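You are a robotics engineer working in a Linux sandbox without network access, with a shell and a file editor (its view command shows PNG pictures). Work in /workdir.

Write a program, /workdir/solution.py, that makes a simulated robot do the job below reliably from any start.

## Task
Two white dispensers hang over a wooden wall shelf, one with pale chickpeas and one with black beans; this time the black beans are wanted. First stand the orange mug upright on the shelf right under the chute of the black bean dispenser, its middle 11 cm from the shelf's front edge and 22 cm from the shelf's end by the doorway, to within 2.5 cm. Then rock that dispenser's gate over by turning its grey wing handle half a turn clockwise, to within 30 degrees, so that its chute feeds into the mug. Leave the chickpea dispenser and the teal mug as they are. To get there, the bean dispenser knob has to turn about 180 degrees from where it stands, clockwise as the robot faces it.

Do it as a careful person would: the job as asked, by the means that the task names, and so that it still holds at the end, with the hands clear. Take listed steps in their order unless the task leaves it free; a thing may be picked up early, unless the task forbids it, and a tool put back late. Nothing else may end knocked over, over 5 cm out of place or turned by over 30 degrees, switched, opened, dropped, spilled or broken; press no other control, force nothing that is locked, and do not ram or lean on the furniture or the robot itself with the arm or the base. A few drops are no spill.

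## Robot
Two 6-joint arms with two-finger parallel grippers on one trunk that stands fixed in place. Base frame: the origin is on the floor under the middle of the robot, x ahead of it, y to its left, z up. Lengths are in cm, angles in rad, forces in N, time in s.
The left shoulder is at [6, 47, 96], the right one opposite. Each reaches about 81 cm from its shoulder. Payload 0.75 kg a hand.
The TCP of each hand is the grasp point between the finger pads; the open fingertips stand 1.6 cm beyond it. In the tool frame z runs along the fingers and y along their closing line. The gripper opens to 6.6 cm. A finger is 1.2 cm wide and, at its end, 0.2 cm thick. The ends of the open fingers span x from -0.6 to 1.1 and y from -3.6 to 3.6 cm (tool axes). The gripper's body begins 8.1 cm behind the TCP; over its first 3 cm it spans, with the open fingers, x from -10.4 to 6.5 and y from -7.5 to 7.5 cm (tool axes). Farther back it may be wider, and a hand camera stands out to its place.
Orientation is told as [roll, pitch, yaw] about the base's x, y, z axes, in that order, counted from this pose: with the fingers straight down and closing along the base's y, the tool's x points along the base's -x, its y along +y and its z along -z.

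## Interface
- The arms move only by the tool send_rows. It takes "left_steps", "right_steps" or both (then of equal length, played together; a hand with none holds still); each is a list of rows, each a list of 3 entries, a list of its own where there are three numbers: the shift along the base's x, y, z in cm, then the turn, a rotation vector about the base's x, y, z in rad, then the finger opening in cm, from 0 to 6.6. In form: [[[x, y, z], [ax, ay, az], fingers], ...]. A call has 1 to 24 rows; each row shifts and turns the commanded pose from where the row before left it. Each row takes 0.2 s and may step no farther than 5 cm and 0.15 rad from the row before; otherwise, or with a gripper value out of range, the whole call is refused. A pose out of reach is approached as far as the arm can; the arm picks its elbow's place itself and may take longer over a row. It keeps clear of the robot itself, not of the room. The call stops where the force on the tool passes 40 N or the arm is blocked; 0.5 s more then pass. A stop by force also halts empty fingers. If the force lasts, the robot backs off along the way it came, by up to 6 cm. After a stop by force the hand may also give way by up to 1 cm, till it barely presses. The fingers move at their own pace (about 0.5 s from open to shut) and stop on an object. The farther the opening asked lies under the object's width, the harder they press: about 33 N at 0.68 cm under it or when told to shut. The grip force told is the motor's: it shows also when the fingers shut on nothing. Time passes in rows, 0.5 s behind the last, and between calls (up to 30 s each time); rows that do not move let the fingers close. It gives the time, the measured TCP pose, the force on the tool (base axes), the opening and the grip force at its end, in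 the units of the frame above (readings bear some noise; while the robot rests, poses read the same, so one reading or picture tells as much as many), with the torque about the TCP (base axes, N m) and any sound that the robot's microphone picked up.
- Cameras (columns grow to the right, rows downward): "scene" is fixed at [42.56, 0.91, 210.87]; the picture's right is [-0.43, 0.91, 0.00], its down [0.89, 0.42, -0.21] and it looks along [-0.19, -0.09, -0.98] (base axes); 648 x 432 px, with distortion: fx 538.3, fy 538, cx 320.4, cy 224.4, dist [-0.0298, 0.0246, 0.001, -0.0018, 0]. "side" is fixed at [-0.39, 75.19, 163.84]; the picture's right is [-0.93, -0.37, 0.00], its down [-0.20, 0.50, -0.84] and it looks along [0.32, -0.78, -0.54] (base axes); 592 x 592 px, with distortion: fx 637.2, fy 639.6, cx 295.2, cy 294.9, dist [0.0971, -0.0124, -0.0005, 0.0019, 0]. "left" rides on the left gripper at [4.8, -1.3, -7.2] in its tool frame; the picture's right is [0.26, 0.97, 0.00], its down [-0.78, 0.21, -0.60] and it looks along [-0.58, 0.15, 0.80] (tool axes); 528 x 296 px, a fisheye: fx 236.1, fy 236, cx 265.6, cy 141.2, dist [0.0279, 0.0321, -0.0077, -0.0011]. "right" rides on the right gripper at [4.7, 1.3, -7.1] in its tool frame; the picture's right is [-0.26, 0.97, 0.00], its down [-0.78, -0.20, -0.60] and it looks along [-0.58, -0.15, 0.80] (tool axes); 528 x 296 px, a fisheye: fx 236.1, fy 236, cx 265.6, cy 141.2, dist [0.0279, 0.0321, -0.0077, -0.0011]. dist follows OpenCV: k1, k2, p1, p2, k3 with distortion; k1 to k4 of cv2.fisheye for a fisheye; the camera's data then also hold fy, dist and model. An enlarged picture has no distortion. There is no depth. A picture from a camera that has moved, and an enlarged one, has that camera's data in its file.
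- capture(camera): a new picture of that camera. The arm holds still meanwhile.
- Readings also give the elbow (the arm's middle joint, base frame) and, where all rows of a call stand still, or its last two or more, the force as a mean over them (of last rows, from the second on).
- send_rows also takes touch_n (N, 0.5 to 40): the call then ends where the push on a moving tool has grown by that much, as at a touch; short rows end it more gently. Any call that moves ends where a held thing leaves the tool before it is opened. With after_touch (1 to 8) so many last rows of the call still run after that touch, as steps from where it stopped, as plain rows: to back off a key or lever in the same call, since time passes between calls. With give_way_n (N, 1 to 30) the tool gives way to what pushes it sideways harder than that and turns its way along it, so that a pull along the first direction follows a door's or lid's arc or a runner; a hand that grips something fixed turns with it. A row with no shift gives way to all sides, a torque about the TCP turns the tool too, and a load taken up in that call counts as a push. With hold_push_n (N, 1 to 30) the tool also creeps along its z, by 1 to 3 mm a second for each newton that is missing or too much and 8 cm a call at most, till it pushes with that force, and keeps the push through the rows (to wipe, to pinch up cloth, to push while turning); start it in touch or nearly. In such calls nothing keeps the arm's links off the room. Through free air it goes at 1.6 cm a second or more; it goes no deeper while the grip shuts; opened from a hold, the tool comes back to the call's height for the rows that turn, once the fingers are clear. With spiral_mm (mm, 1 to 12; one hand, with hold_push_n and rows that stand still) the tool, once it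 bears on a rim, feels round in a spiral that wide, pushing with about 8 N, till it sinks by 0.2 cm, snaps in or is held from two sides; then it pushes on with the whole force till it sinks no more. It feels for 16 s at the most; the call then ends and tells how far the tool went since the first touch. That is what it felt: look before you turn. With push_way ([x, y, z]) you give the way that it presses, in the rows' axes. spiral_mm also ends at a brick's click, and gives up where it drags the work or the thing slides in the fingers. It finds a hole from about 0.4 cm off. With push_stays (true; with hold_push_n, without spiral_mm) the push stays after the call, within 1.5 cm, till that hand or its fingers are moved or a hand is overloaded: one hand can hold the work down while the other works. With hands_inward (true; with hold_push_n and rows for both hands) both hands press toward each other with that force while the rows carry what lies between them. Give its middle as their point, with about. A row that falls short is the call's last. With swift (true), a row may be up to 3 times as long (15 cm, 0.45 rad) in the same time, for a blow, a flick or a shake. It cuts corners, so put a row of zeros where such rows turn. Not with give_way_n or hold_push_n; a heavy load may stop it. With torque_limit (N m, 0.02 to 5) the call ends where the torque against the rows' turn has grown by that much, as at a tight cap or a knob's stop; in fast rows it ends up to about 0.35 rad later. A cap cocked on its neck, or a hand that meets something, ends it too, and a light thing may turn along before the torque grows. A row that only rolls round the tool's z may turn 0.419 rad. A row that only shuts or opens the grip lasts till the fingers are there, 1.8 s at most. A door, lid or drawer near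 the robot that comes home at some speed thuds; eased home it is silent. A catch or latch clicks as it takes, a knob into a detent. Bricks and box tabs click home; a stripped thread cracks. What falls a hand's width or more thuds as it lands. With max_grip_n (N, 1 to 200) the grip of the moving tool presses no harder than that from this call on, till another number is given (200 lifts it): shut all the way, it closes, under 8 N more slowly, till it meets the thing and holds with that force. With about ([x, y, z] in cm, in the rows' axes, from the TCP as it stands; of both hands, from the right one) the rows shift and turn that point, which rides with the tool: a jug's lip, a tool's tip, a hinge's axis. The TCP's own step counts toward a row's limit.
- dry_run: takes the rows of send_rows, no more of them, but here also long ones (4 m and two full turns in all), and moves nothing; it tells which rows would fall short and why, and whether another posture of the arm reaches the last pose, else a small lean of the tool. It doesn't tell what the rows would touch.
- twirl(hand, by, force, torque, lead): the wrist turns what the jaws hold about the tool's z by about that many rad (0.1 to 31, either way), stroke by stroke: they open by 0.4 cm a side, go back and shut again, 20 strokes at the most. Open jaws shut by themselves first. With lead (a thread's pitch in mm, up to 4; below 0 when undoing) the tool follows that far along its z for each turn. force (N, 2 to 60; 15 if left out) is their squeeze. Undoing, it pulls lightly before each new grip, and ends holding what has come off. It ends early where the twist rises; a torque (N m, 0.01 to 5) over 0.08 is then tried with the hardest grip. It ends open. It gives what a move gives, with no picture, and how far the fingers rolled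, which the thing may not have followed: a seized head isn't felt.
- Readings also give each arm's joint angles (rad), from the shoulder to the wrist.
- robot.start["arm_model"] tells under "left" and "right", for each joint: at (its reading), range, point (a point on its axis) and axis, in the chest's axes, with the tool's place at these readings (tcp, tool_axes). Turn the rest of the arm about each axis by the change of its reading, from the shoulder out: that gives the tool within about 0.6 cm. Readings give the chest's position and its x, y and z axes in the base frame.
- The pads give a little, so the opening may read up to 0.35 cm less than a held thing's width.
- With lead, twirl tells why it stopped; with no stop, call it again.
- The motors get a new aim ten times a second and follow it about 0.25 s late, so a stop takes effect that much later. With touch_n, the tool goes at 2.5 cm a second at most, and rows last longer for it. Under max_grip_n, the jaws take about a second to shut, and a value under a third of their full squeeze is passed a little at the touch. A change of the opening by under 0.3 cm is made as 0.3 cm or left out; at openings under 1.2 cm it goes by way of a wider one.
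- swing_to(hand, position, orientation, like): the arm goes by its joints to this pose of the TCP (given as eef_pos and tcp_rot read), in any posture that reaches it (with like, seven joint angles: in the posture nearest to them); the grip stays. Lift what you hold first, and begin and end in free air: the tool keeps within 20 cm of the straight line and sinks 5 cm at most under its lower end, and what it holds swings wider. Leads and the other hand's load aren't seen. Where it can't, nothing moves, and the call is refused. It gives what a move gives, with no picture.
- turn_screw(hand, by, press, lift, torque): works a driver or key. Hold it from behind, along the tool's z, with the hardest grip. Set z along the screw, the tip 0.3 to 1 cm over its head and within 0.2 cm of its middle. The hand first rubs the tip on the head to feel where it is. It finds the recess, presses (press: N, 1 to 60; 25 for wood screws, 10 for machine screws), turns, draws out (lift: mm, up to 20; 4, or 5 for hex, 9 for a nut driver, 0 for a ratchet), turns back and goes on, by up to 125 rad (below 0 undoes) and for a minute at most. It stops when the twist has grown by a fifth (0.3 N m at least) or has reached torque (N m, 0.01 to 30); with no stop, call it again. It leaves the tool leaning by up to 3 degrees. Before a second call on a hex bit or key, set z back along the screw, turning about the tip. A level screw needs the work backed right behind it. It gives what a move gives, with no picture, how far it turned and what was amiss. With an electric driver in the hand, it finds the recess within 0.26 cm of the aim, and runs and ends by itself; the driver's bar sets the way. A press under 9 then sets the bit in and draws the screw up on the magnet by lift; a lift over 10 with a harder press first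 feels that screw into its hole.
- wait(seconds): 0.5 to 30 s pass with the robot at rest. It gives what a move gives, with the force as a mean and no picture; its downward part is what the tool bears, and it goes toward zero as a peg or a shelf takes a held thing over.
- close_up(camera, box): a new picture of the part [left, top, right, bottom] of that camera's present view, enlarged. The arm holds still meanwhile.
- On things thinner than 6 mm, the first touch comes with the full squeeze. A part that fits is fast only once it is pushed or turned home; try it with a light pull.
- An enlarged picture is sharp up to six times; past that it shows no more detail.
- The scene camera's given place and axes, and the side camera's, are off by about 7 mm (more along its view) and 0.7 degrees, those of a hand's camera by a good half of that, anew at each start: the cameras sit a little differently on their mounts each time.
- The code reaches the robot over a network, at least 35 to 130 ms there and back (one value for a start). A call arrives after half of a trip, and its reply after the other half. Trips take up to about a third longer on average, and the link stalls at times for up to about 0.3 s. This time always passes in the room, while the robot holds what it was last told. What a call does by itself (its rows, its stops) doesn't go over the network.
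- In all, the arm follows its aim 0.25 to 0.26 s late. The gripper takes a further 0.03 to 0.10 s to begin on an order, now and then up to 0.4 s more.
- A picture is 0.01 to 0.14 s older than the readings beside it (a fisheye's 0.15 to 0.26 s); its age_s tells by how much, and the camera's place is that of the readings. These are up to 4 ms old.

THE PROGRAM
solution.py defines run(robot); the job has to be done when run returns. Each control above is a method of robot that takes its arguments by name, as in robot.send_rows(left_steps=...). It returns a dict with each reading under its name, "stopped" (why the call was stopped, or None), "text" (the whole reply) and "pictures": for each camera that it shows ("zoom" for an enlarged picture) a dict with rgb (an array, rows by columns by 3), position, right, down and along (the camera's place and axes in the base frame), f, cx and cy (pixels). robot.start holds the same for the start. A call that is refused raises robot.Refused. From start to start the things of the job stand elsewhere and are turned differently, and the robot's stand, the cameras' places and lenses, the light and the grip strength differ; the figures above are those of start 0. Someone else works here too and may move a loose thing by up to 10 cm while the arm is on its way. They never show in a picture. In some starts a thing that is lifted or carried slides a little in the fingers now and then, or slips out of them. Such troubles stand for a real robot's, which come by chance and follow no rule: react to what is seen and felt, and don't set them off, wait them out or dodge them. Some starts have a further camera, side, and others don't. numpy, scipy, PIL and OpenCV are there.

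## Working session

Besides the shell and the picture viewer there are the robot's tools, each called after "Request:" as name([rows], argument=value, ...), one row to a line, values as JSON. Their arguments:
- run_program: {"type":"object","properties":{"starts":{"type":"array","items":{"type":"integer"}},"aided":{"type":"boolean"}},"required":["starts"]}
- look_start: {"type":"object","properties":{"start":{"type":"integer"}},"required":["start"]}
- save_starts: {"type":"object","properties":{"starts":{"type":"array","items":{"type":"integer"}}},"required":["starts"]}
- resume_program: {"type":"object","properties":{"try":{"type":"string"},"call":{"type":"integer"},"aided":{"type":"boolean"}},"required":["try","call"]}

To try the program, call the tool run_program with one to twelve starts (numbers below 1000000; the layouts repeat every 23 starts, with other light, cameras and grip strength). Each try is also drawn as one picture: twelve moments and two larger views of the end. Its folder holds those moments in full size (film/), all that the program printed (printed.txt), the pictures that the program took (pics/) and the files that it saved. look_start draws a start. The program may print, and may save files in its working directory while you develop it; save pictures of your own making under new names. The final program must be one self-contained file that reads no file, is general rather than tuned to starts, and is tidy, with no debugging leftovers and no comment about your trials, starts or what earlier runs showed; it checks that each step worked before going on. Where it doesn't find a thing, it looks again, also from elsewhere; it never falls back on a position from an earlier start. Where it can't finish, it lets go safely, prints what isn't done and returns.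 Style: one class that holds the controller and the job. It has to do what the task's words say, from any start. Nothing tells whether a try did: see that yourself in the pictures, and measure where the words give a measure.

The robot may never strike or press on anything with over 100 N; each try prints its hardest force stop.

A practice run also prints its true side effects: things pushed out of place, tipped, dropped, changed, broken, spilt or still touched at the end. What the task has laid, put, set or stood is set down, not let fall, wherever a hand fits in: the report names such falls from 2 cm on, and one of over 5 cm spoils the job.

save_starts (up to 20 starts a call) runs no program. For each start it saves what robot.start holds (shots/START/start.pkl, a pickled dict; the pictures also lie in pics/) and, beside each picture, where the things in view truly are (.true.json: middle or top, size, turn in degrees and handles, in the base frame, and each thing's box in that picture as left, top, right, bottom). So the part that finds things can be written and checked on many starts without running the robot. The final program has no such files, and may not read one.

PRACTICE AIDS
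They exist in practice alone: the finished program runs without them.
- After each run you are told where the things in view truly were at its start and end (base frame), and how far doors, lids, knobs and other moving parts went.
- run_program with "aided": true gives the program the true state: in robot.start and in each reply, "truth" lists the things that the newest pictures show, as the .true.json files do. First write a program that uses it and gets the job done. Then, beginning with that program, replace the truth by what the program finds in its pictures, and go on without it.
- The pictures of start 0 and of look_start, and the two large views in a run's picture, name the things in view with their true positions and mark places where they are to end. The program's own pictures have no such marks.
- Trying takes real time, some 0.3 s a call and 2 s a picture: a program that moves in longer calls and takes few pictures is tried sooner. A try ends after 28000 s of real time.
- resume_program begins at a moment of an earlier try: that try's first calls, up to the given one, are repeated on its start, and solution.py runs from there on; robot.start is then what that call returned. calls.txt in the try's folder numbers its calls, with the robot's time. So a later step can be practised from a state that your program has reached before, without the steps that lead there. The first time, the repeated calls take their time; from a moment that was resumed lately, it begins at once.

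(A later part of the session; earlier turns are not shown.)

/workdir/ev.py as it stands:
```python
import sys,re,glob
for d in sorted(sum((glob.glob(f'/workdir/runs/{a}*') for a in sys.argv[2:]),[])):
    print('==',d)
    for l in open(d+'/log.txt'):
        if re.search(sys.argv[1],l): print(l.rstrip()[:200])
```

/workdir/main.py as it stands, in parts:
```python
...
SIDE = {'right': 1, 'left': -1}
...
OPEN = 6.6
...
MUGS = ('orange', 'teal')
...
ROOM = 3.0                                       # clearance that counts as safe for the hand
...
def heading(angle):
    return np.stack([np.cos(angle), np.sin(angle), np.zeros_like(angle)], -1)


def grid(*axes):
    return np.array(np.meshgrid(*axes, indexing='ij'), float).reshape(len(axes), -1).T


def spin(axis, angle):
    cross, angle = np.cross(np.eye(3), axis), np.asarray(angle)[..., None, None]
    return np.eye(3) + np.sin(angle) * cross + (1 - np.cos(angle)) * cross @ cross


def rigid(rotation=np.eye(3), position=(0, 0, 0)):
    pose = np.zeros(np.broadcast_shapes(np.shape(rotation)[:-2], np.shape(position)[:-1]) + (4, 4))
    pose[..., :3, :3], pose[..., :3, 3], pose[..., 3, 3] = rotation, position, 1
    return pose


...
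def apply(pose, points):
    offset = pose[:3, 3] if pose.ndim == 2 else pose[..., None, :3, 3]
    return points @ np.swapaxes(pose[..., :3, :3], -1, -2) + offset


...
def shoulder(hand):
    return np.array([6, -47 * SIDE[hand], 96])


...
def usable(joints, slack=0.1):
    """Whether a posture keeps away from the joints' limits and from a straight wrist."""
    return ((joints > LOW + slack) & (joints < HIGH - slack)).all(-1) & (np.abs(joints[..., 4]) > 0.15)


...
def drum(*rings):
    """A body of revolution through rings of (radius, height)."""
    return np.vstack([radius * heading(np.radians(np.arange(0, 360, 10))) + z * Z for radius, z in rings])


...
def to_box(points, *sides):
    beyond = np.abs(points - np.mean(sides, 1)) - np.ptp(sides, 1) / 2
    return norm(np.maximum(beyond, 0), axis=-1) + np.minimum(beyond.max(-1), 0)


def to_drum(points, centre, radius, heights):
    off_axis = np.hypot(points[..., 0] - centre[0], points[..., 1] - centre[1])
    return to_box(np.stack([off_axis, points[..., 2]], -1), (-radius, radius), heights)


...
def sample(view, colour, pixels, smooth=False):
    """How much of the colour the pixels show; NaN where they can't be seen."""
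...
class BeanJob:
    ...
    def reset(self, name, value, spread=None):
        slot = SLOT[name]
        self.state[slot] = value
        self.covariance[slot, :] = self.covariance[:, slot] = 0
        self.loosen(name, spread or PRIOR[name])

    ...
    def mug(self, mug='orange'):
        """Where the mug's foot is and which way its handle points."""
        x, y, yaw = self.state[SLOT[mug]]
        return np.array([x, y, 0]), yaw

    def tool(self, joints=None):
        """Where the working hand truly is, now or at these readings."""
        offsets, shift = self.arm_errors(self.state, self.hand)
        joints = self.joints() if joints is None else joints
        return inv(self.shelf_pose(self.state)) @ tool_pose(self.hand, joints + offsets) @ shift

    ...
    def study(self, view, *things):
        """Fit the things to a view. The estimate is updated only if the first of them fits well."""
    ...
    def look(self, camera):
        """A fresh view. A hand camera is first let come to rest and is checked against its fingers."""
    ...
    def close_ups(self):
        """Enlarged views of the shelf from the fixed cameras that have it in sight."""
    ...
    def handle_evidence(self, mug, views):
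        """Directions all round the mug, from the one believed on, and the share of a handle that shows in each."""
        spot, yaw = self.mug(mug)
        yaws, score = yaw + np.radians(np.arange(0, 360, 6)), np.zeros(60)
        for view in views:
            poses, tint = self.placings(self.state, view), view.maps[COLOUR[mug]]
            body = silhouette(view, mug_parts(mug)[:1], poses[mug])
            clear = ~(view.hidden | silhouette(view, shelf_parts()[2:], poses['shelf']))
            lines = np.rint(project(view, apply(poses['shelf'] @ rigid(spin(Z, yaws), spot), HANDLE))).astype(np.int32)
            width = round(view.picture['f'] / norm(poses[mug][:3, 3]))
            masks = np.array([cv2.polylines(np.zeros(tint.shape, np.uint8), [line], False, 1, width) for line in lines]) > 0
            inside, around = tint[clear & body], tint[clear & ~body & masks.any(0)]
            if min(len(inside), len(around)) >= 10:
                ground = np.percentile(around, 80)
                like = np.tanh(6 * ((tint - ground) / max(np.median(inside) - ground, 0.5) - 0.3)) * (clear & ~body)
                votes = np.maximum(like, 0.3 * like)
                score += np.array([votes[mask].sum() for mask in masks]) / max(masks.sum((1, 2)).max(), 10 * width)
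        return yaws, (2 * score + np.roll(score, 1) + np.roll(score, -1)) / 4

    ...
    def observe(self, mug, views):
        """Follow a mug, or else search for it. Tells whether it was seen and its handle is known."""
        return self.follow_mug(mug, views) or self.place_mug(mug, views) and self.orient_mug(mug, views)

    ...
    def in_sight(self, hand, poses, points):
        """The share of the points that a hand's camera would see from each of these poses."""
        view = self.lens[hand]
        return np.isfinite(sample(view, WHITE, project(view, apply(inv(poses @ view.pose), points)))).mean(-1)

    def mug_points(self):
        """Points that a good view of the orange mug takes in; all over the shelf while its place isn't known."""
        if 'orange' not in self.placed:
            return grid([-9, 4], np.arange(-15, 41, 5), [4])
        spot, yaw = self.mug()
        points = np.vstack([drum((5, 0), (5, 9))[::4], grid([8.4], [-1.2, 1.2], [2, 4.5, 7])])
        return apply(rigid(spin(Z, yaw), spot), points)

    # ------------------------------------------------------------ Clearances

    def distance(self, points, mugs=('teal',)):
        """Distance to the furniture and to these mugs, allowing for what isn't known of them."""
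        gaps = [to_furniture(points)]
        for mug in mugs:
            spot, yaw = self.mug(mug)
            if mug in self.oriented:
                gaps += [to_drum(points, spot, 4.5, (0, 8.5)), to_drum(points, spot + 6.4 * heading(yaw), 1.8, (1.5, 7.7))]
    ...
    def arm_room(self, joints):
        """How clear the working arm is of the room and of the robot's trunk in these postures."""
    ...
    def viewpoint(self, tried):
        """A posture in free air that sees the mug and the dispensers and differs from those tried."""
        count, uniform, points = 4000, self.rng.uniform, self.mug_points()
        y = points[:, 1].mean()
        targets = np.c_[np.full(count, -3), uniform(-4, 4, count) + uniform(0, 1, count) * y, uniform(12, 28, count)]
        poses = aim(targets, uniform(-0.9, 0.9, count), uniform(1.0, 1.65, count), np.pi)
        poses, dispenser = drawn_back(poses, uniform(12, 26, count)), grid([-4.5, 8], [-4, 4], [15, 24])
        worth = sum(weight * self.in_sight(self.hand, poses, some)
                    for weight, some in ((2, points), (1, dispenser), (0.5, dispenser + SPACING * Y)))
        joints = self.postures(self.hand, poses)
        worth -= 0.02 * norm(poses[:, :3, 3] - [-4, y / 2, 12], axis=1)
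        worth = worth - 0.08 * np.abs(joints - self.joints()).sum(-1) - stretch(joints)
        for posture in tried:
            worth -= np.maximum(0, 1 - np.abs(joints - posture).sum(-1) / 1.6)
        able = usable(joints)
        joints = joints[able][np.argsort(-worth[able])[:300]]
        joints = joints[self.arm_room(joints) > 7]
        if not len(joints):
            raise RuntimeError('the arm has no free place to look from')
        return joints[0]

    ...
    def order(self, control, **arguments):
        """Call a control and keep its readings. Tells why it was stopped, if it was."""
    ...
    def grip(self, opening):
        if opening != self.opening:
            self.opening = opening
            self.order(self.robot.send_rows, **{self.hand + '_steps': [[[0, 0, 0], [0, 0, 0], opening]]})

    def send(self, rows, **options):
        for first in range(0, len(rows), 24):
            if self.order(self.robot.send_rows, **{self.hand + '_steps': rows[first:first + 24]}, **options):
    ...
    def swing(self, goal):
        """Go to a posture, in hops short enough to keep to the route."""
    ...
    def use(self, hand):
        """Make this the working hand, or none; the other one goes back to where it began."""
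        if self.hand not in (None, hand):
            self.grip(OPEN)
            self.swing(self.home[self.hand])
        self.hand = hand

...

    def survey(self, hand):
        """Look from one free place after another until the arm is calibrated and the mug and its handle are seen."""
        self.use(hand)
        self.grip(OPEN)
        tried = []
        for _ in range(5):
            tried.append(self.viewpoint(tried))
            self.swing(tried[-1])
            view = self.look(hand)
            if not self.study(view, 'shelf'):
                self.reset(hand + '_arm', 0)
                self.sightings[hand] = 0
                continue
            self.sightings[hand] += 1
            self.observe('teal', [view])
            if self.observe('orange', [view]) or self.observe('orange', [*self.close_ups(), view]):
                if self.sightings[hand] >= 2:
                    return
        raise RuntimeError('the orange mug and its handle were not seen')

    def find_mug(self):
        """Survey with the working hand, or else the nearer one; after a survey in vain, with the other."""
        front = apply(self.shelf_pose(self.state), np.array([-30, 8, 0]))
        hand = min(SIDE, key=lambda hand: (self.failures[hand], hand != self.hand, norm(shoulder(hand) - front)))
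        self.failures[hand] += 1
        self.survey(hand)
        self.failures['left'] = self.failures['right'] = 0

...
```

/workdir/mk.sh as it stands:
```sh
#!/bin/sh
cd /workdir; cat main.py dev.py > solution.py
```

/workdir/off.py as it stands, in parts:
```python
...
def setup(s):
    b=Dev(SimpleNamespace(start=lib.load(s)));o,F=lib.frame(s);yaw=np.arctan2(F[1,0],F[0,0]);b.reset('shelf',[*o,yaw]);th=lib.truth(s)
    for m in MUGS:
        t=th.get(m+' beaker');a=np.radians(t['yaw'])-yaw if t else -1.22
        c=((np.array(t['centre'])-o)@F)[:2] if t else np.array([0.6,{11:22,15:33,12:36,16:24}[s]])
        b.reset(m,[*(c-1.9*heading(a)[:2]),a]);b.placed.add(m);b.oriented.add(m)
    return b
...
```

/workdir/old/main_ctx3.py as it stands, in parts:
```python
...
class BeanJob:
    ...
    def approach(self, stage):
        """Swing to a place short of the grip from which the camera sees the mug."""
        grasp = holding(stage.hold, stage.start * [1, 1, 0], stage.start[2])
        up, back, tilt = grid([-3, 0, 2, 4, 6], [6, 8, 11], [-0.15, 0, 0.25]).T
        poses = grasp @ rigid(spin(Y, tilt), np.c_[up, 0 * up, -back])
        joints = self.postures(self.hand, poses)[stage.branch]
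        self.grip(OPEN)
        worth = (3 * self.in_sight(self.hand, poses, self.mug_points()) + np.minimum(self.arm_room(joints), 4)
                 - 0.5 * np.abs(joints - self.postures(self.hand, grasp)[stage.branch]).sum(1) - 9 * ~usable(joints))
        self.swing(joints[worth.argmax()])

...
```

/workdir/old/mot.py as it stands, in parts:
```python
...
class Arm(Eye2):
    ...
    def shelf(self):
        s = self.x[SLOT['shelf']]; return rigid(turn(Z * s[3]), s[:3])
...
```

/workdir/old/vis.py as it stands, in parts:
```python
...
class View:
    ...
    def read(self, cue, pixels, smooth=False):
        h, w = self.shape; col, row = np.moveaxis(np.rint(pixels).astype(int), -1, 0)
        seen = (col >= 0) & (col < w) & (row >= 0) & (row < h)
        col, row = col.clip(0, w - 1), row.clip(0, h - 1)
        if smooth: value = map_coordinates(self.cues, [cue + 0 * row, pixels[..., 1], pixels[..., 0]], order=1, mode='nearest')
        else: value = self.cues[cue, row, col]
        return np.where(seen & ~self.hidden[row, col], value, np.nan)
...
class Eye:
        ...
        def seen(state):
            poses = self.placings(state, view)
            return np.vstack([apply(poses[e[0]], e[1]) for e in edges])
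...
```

```bash
cd /workdir && grep -E 'teal|survey' runs/026_start134/log.txt | cut -c1-150 | head -40; python ev.py 'evidence orange' 026 | awk '/==/{print} /evidence/{printf "%s/%s ", $4,$6}' | cut -c1-900
```

```text
7s  follow teal False [0. 0. 0.]??
7s  observe teal False [0. 0. 0.]??
7s survey left
20s  follow teal False [0. 0. 0.]??
20s  observe teal False [0. 0. 0.]??
24s  follow teal False [0. 0. 0.]??
24s  observe teal False [0. 0. 0.]??
109s survey right
122s  follow teal False [0. 0. 0.]??
122s   #19 study right teal 2/14 FAIL [ 4.  43.7  0. ]??
122s  observe teal False [0. 0. 0.]??
125s  follow teal False [0. 0. 0.]??
125s   #22 study right teal 6/17 FAIL [ 4.7 45.1  0. ]??
125s  observe teal False [0. 0. 0.]??
170s survey right
176s  follow teal False [0. 0. 0.]??
176s   #28 study right teal 5/21 FAIL [ 4.7 44.4  0. ]??
176s  observe teal False [0. 0. 0.]??
183s end [-0.08 -0.55 80.15] teal [0. 0. 0.]?? 183s cpu 25
== /workdir/runs/026_start103
0.00/0.32 0.28/0.28 0.54/0.54 -0.00/0.44 0.46/0.46 0.44/0.44 0.42/0.42 0.38/0.38 0.32/0.32 0.26/0.26 0.39/0.39 0.67/0.67 0.66/0.66 == /workdir/runs/026_start107
0.00/0.28 0.53/0.53 0.36/0.36 0.50/0.50 0.39/0.39 0.33/0.33 0.29/0.29 -0.01/0.00 -0.12/0.00 0.39/0.39 0.40/0.40 0.44/0.44 0.33/0.33 0.15/0.15 0.03/0.03 0.35/0.35 0.66/0.66 0.67/0.67 == /workdir/runs/026_start108
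-0.06/0.60 0.34/0.34 0.26/0.27 0.02/0.04 0.04/0.04 0.03/0.08 0.08/0.08 0.08/0.14 0.09/0.15 0.08/0.08 0.54/0.54 0.54/0.54 0.57/0.57 0.54/0.54 == /workdir/runs/026_start113
-0.05/0.65 0.52/0.52 0.59/0.59 0.50/0.50 0.48/0.48 0.41/0.41 0.36/0.36 0.17/0.17 0.38/0.38 0.29/0.29 0.49/0.49 0.61/0.61 0.52/0.52 == /workdir/runs/026_start121
-0.08/0.53 0.48/0.48 0.44/0.44 0.33/0.33 -0.02/0.10 -0.12/0.73 0.12/0.12 0.16/0.16 0.14/0.14 0.18/0.18 0.29/0.29 0.14/0.15 0.12/0.12 0.45/0.45 0.60/0.60 == /workdir/runs/026_start134
-0.18/0.32 0.61/0.61 0.59/0.59 0.20/0.20 0.36/0.36 0.40/0.40 0.46/0.46 0.45/0.45 -0.06/0.00 -0.01/0.00 0.23/0.23 0.34/0.34 0.35/0.35 0.33/0.33 
```

View /workdir/runs/026_start134/dbg0.jpg

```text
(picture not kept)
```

```bash
cd /workdir && python - <<'EOF'
s=open('main.py').read()
old=s[s.index('    def mug_points(self):'):s.index("    # ------------------------------------------------------------ Clearances")]
new='''    def mug_points(self):
        """Points that a good view of the orange mug takes in."""
        spot, yaw = self.mug()
        points = np.vstack([drum((5, 0), (5, 9))[::4], grid([8.4], [-1.2, 1.2], [2, 4.5, 7])])
        return apply(rigid(spin(Z, yaw), spot), points)

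'''
s=s.replace(old,new)
old='''        """A posture in free air that sees the mug and the dispensers and differs from those tried."""
        count, uniform, points = 4000, self.rng.uniform, self.mug_points()
        y = points[:, 1].mean()
'''
new='''        """A new posture in free air that sees the dispensers and the mug, or the whole shelf if a mug is missing."""
        points = self.mug_points() if self.placed == set(MUGS) else grid([-9, 4], np.arange(-15, 46, 5), [4])
        count, uniform, y = 4000, self.rng.uniform, points[:, 1].mean()
'''
assert old in s;s=s.replace(old,new)
old=s[s.index('    def survey(self, hand):'):s.index("    def find_mug(self):")]
new='''    def survey(self, hand):
        """Look from one free place after another until the arm is calibrated and both mugs are seen."""
        self.use(hand)
        self.grip(OPEN)
        tried = []
        for _ in range(6):
            tried.append(self.viewpoint(tried))
            self.swing(tried[-1])
            view = self.look(hand)
            if not self.study(view, 'shelf'):
                self.reset(hand + '_arm', 0)
                self.sightings[hand] = 0
                continue
            self.sightings[hand] += 1
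            self.observe('teal', [view])
            if self.observe('orange', [view]) or self.observe('orange', [*self.close_ups(), view]):
                if self.sightings[hand] >= 2 and ('teal' in self.placed or len(tried) >= 4):
                    return
        raise RuntimeError('the orange mug and its handle were not seen')

'''
s=s.replace(old,new)
open('main.py','w').write(s)
EOF
cat > t22.py <<'EOF'
exec(open('/workdir/off.py').read())
def one(s):
    b=setup(s);out=[];teal=apply(rigid(position=b.mug('teal')[0]),drum((4.5,0),(4.5,8.5))[::3]);b.placed.discard('teal');b.oriented.discard('teal')
    for hand in SIDE:
        b.hand=hand;tried=[];r=[]
        for k in range(4):
            try: tried.append(b.viewpoint(tried))
            except RuntimeError: break
            P=b.tool(tried[-1]);r.append(f'{b.in_sight(hand,P,teal):.1f}/{b.in_sight(hand,P,b.mug_points()):.1f}')
        out.append(hand[0]+' '+' '.join(r))
    return s,b.mug('teal')[0][1].round(),out
if __name__=='__main__':
    with Pool(2) as p:
        for r in p.map(one,range(23),1): print(*r)
EOF
python t22.py
```

```text
0 40.0 ['r 1.0/1.0 1.0/1.0 1.0/1.0 1.0/0.7', 'l 0.3/1.0 0.0/1.0 0.0/1.0 0.0/1.0']
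1 35.0 ['r 1.0/1.0 1.0/1.0 1.0/1.0 1.0/1.0', 'l 0.1/1.0 0.3/1.0 0.2/1.0 0.5/1.0']
2 43.0 ['r 1.0/1.0 1.0/1.0 1.0/1.0 1.0/1.0', 'l 0.8/0.6 0.0/1.0 0.0/1.0 1.0/0.8']
3 30.0 ['r 1.0/1.0 1.0/1.0 1.0/1.0 1.0/1.0', 'l 0.1/1.0 0.1/1.0 0.2/1.0 0.1/1.0']
4 41.0 ['r 1.0/1.0 1.0/1.0 1.0/0.6 1.0/0.9', 'l 0.0/1.0 0.6/1.0 0.0/1.0 0.0/1.0']
5 38.0 ['r 1.0/1.0 1.0/1.0 0.9/1.0 1.0/1.0', 'l 0.6/0.5 0.8/1.0 0.1/1.0 0.1/1.0']
6 41.0 ['r 1.0/1.0 1.0/1.0 1.0/1.0 1.0/1.0', 'l 0.0/1.0 0.5/1.0 0.0/1.0 0.1/1.0']
7 36.0 ['r 1.0/1.0 1.0/1.0 1.0/1.0 1.0/1.0', 'l 0.0/0.9 0.1/1.0 0.2/1.0 0.0/1.0']
8 38.0 ['r 1.0/1.0 1.0/1.0 0.9/0.5 1.0/0.8', 'l 0.0/1.0 0.0/1.0 0.2/1.0 0.0/1.0']
9 44.0 ['r 1.0/1.0 1.0/1.0 1.0/1.0 1.0/1.0', 'l 0.0/1.0 0.7/1.0 0.2/1.0 0.0/1.0']
10 30.0 ['r 1.0/1.0 1.0/0.9 1.0/1.0 1.0/1.0', 'l 0.6/1.0 0.5/1.0 0.2/1.0 0.7/1.0']
11 24.0 ['r 1.0/1.0 1.0/1.0 1.0/1.0 1.0/1.0', 'l 0.5/1.0 0.5/1.0 0.8/1.0 0.9/1.0']
12 38.0 ['r 1.0/1.0 1.0/1.0 1.0/1.0 1.0/1.0', 'l ']
13 42.0 ['r 1.0/1.0 1.0/1.0 1.0/1.0 1.0/1.0', 'l 0.0/1.0 0.5/1.0 0.0/1.0 0.0/1.0']
14 39.0 ['r 1.0/1.0 1.0/1.0 1.0/1.0 1.0/1.0', 'l 0.3/0.8 0.8/1.0 0.0/1.0 0.0/0.8']
15 35.0 ['r 1.0/1.0 0.9/1.0 1.0/1.0 1.0/1.0', 'l 0.9/1.0 0.8/1.0 1.0/1.0 0.8/1.0']
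16 26.0 ['r 1.0/1.0 1.0/1.0 1.0/1.0 1.0/1.0', 'l 0.5/1.0 0.3/1.0 0.8/0.9 0.7/1.0']
17 37.0 ['r 1.0/1.0 1.0/1.0 1.0/1.0 1.0/1.0', 'l 0.0/1.0 0.4/1.0 0.1/1.0 0.0/1.0']
18 41.0 ['r 1.0/1.0 1.0/1.0 1.0/1.0 1.0/1.0', 'l 0.0/0.6 0.0/0.8 0.2/1.0 0.0/0.6']
19 37.0 ['r 1.0/1.0 1.0/1.0 1.0/1.0 0.9/1.0', 'l 0.0/1.0 0.4/1.0 0.1/1.0 0.0/1.0']
20 37.0 ['r 1.0/1.0 1.0/1.0 1.0/1.0 1.0/1.0', 'l 0.0/1.0 0.3/1.0 0.2/1.0 0.0/1.0']
21 46.0 ['r 1.0/1.0 1.0/1.0 1.0/1.0 1.0/1.0', 'l 0.0/1.0 0.7/1.0 0.2/0.8 0.0/1.0']
22 42.0 ['r 1.0/1.0 1.0/1.0 1.0/1.0 1.0/1.0', 'l 0.0/1.0 0.6/1.0 0.0/1.0 0.0/1.0']
```

```bash
cd /workdir && python - <<'EOF'
s=open('main.py').read()
old='''        """A new posture in free air that sees the dispensers and the mug, or the whole shelf if a mug is missing."""
        points = self.mug_points() if self.placed == set(MUGS) else grid([-9, 4], np.arange(-15, 46, 5), [4])
'''
new='''        """A new posture in free air that sees the dispensers and the mug; if a mug is missing, a part of the shelf."""
        span = ((-15, 45), (25, 48), (-18, 10))[len(tried) % 3]
        points = self.mug_points() if self.placed == set(MUGS) else grid([-9, 4], np.linspace(*span, 12), [4])
'''
assert old in s;s=s.replace(old,new)
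open('main.py','w').write(s)
EOF
python t22.py | cut -c1-100
```

```text
0 40.0 ['r 1.0/1.0 1.0/1.0 0.4/0.4 1.0/1.0', 'l 0.0/1.0 1.0/0.2 0.0/0.7 0.5/1.0']
1 35.0 ['r 1.0/1.0 1.0/1.0 0.7/0.2 1.0/1.0', 'l 0.2/1.0 1.0/0.5 0.0/0.3 0.5/1.0']
2 43.0 ['r 1.0/1.0 1.0/1.0 0.3/0.2 1.0/1.0', 'l 0.8/0.9 0.9/0.8 0.5/0.1 0.0/1.0']
3 30.0 ['r 1.0/1.0 1.0/1.0 0.5/0.6 1.0/1.0', 'l 0.2/1.0 1.0/0.2 0.0/0.7 0.8/1.0']
4 41.0 ['r 1.0/1.0 1.0/1.0 0.4/0.1 1.0/0.5', 'l 0.2/0.6 1.0/0.7 0.0/0.2 0.0/1.0']
5 38.0 ['r 1.0/1.0 1.0/1.0 0.0/0.4 1.0/1.0', 'l 0.8/1.0 1.0/0.8 0.5/0.3 0.1/1.0']
6 41.0 ['r 1.0/1.0 1.0/1.0 0.2/0.2 1.0/1.0', 'l 0.0/1.0 1.0/0.8 0.2/0.1 0.7/0.8']
7 36.0 ['r 1.0/1.0 1.0/1.0 0.3/0.2 1.0/1.0', 'l 0.1/1.0 1.0/0.6 0.0/0.3 0.0/1.0']
8 38.0 ['r 1.0/1.0 1.0/1.0 0.3/0.1 1.0/1.0', 'l 0.0/1.0 1.0/0.5 0.0/0.3 0.4/1.0']
9 44.0 ['r 1.0/1.0 1.0/1.0 0.8/0.2 1.0/1.0', 'l 0.0/1.0 0.8/0.6 0.0/0.2 0.7/1.0']
10 30.0 ['r 1.0/1.0 1.0/0.7 0.2/0.8 1.0/1.0', 'l 0.6/1.0 1.0/0.7 0.0/0.6 0.3/1.0']
11 24.0 ['r 1.0/1.0 1.0/1.0 0.1/0.8 1.0/1.0', 'l 0.5/1.0 1.0/0.0 0.0/0.9 0.9/1.0']
12 38.0 ['r 1.0/1.0 1.0/1.0 0.8/0.7 1.0/1.0', 'l ']
13 42.0 ['r 1.0/1.0 1.0/1.0 0.8/0.1 1.0/1.0', 'l 0.0/1.0 1.0/0.5 0.0/0.3 0.0/1.0']
14 39.0 ['r 1.0/1.0 1.0/1.0 0.1/0.1 1.0/1.0', 'l 0.0/0.9 1.0/0.7 0.0/0.0 0.7/0.8']
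15 35.0 ['r 1.0/1.0 1.0/1.0 1.0/1.0 1.0/1.0', 'l 0.8/1.0 1.0/0.0 0.0/0.7 0.7/1.0']
16 26.0 ['r 1.0/1.0 1.0/1.0 0.2/1.0 1.0/1.0', 'l 0.7/1.0 1.0/0.1 0.0/1.0 0.7/1.0']
17 37.0 ['r 1.0/1.0 1.0/1.0 0.3/0.3 1.0/1.0', 'l 0.2/0.9 1.0/0.3 0.0/0.5 0.0/1.0']
18 41.0 ['r 1.0/1.0 1.0/1.0 0.2/0.2 1.0/1.0', 'l 0.0/0.8 1.0/0.8 0.0/0.1 0.0/0.7']
19 37.0 ['r 1.0/1.0 1.0/1.0 0.3/0.3 1.0/1.0', 'l 0.1/1.0 1.0/0.5 0.0/0.4 0.4/1.0']
20 37.0 ['r 1.0/1.0 1.0/1.0 0.7/0.2 1.0/1.0', 'l 0.1/1.0 1.0/0.5 0.0/0.1 0.4/1.0']
21 46.0 ['r 1.0/1.0 1.0/1.0 0.7/0.5 1.0/1.0', 'l 0.0/1.0 0.7/0.5 0.0/0.3 0.0/1.0']
22 42.0 ['r 1.0/1.0 1.0/1.0 0.2/0.2 1.0/1.0', 'l 0.0/1.0 0.9/0.5 0.0/0.3 0.7/1.0']
```

```bash
cd /workdir && awk 'length>120{print FNR": "$0}' main.py; python -m pyflakes main.py 2>&1 | head
```

```text
532:             contrast = np.tanh(sample(view, colour, pixels + shift - reach) - sample(view, colour, pixels + shift + reach))
540:         """For each edge point: how far off the picture's edge is, its weight, whether it is seen and whether it fits."""
662:             masks = np.array([cv2.polylines(np.zeros(tint.shape, np.uint8), [line], False, 1, width) for line in lines]) > 0
716:                 gaps += [to_drum(points, spot, 4.5, (0, 8.5)), to_drum(points, spot + 6.4 * heading(yaw), 1.8, (1.5, 7.7))]
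728:         return np.minimum(self.distance(spots + 7.2 * Z) - 4.5, self.distance(spots + 6.7 * heading(yaws) + 5 * Z) - 1.5)
736:         trunk = np.minimum(to_box(balls, (-25, 20), (-62, 62), (0, 84)), to_drum(balls, shoulder(self.hand), 9, (0, 104)))
982:                     hand + '_steps': 7 * [[[0, 0, 0], [0, -up, 0], OPEN]] + 7 * [[[0, 0, 0], [0, 0, inward * side], OPEN]]
1034:         worth = (3 * self.in_sight(self.hand, poses, self.mug_points()) + 0.2 * back - 0.5 * np.abs(joints - last).sum(1)
python3.13: No module named pyflakes
```

```bash
cd /workdir && python - <<'EOF'
s=open('main.py').read()
def rep(a,b):
    global s
    assert s.count(a)==1,a
    s=s.replace(a,b)
rep("""            contrast = np.tanh(sample(view, colour, pixels + shift - reach) - sample(view, colour, pixels + shift + reach))
""","""            inner, outer = sample(view, colour, pixels + shift - reach), sample(view, colour, pixels + shift + reach)
            contrast = np.tanh(inner - outer)
""")
rep("For each edge point: how far off the picture's edge is, its weight, whether it is seen and whether it fits.","For each edge point: how far off the picture's edge is, its weight, if it is seen and if it fits.")
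rep("""            width = round(view.picture['f'] / norm(poses[mug][:3, 3]))
            masks = np.array([cv2.polylines(np.zeros(tint.shape, np.uint8), [line], False, 1, width) for line in lines]) > 0
""","""            width, blank = round(view.picture['f'] / norm(poses[mug][:3, 3])), np.zeros(tint.shape, np.uint8)
            masks = np.array([cv2.polylines(blank.copy(), [line], False, 1, width) for line in lines]) > 0
""")
rep("""                gaps += [to_drum(points, spot, 4.5, (0, 8.5)), to_drum(points, spot + 6.4 * heading(yaw), 1.8, (1.5, 7.7))]
""","""                gaps += [to_drum(points, spot, 4.5, (0, 8.5)),
                         to_drum(points, spot + 6.4 * heading(yaw), 1.8, (1.5, 7.7))]
""")
rep("""        return np.minimum(self.distance(spots + 7.2 * Z) - 4.5, self.distance(spots + 6.7 * heading(yaws) + 5 * Z) - 1.5)
""","""        body, handle = spots + 7.2 * Z, spots + 6.7 * heading(yaws) + 5 * Z
        return np.minimum(self.distance(body) - 4.5, self.distance(handle) - 1.5)
""")
rep("""        trunk = np.minimum(to_box(balls, (-25, 20), (-62, 62), (0, 84)), to_drum(balls, shoulder(self.hand), 9, (0, 104)))
""","""        trunk = np.minimum(to_box(balls, (-25, 20), (-62, 62), (0, 84)),
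                           to_drum(balls, shoulder(self.hand), 9, (0, 104)))
""")
rep("""                self.order(self.robot.send_rows, **{
                    hand + '_steps': 7 * [[[0, 0, 0], [0, -up, 0], OPEN]] + 7 * [[[0, 0, 0], [0, 0, inward * side], OPEN]]
                    for hand, side in SIDE.items()})
""","""                turns = {hand: 7 * [[0, -up, 0]] + 7 * [[0, 0, inward * side]] for hand, side in SIDE.items()}
                self.order(self.robot.send_rows,
                           **{hand + '_steps': [[[0, 0, 0], turn, OPEN] for turn in turns[hand]] for hand in SIDE})
""")
rep("""        worth = (3 * self.in_sight(self.hand, poses, self.mug_points()) + 0.2 * back - 0.5 * np.abs(joints - last).sum(1)
                 + np.minimum(self.arm_room(joints), 4) + np.minimum(halfway, ROOM) - 9 * ~usable(joints))
""","""        worth = (3 * self.in_sight(self.hand, poses, self.mug_points()) + np.minimum(self.arm_room(joints), 4)
                 + np.minimum(halfway, ROOM) + 0.2 * back - 0.5 * np.abs(joints - last).sum(1) - 9 * ~usable(joints))
""")
open('main.py','w').write(s)
import ast,collections
t=ast.parse(s)
names=collections.Counter()
for n in ast.walk(t):
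    if isinstance(n,ast.Name) and isinstance(n.ctx,ast.Load): names[n.id]+=1
    if isinstance(n,ast.Attribute): names[n.attr]+=1
for n in ast.walk(t):
    if isinstance(n,ast.FunctionDef):
        if not names[n.name]: print('unused def',n.name)
        loads={k.id for k in ast.walk(n) if isinstance(k,ast.Name) and isinstance(k.ctx,ast.Load)}
        for k in ast.walk(n):
            if isinstance(k,ast.Name) and isinstance(k.ctx,ast.Store) and k.id not in loads and k.id!='_': print('unused local',n.name,k.id)
            if isinstance(k,ast.arg) and k.arg not in loads: print('unused arg',n.name,k.arg)
for n in t.body:
    if isinstance(n,ast.Assign):
        for k in ast.walk(n.targets[0]):
            if isinstance(k,ast.Name) and not names[k.id]: print('unused const',k.id)
    if isinstance(n,(ast.Import,ast.ImportFrom)):
        for a in n.names:
            if not names[a.asname or a.name]: print('unused import',a.name)
EOF
awk 'length>120{print FNR": "$0}' main.py; sh mk.sh
```

```text
unused def __init__
```

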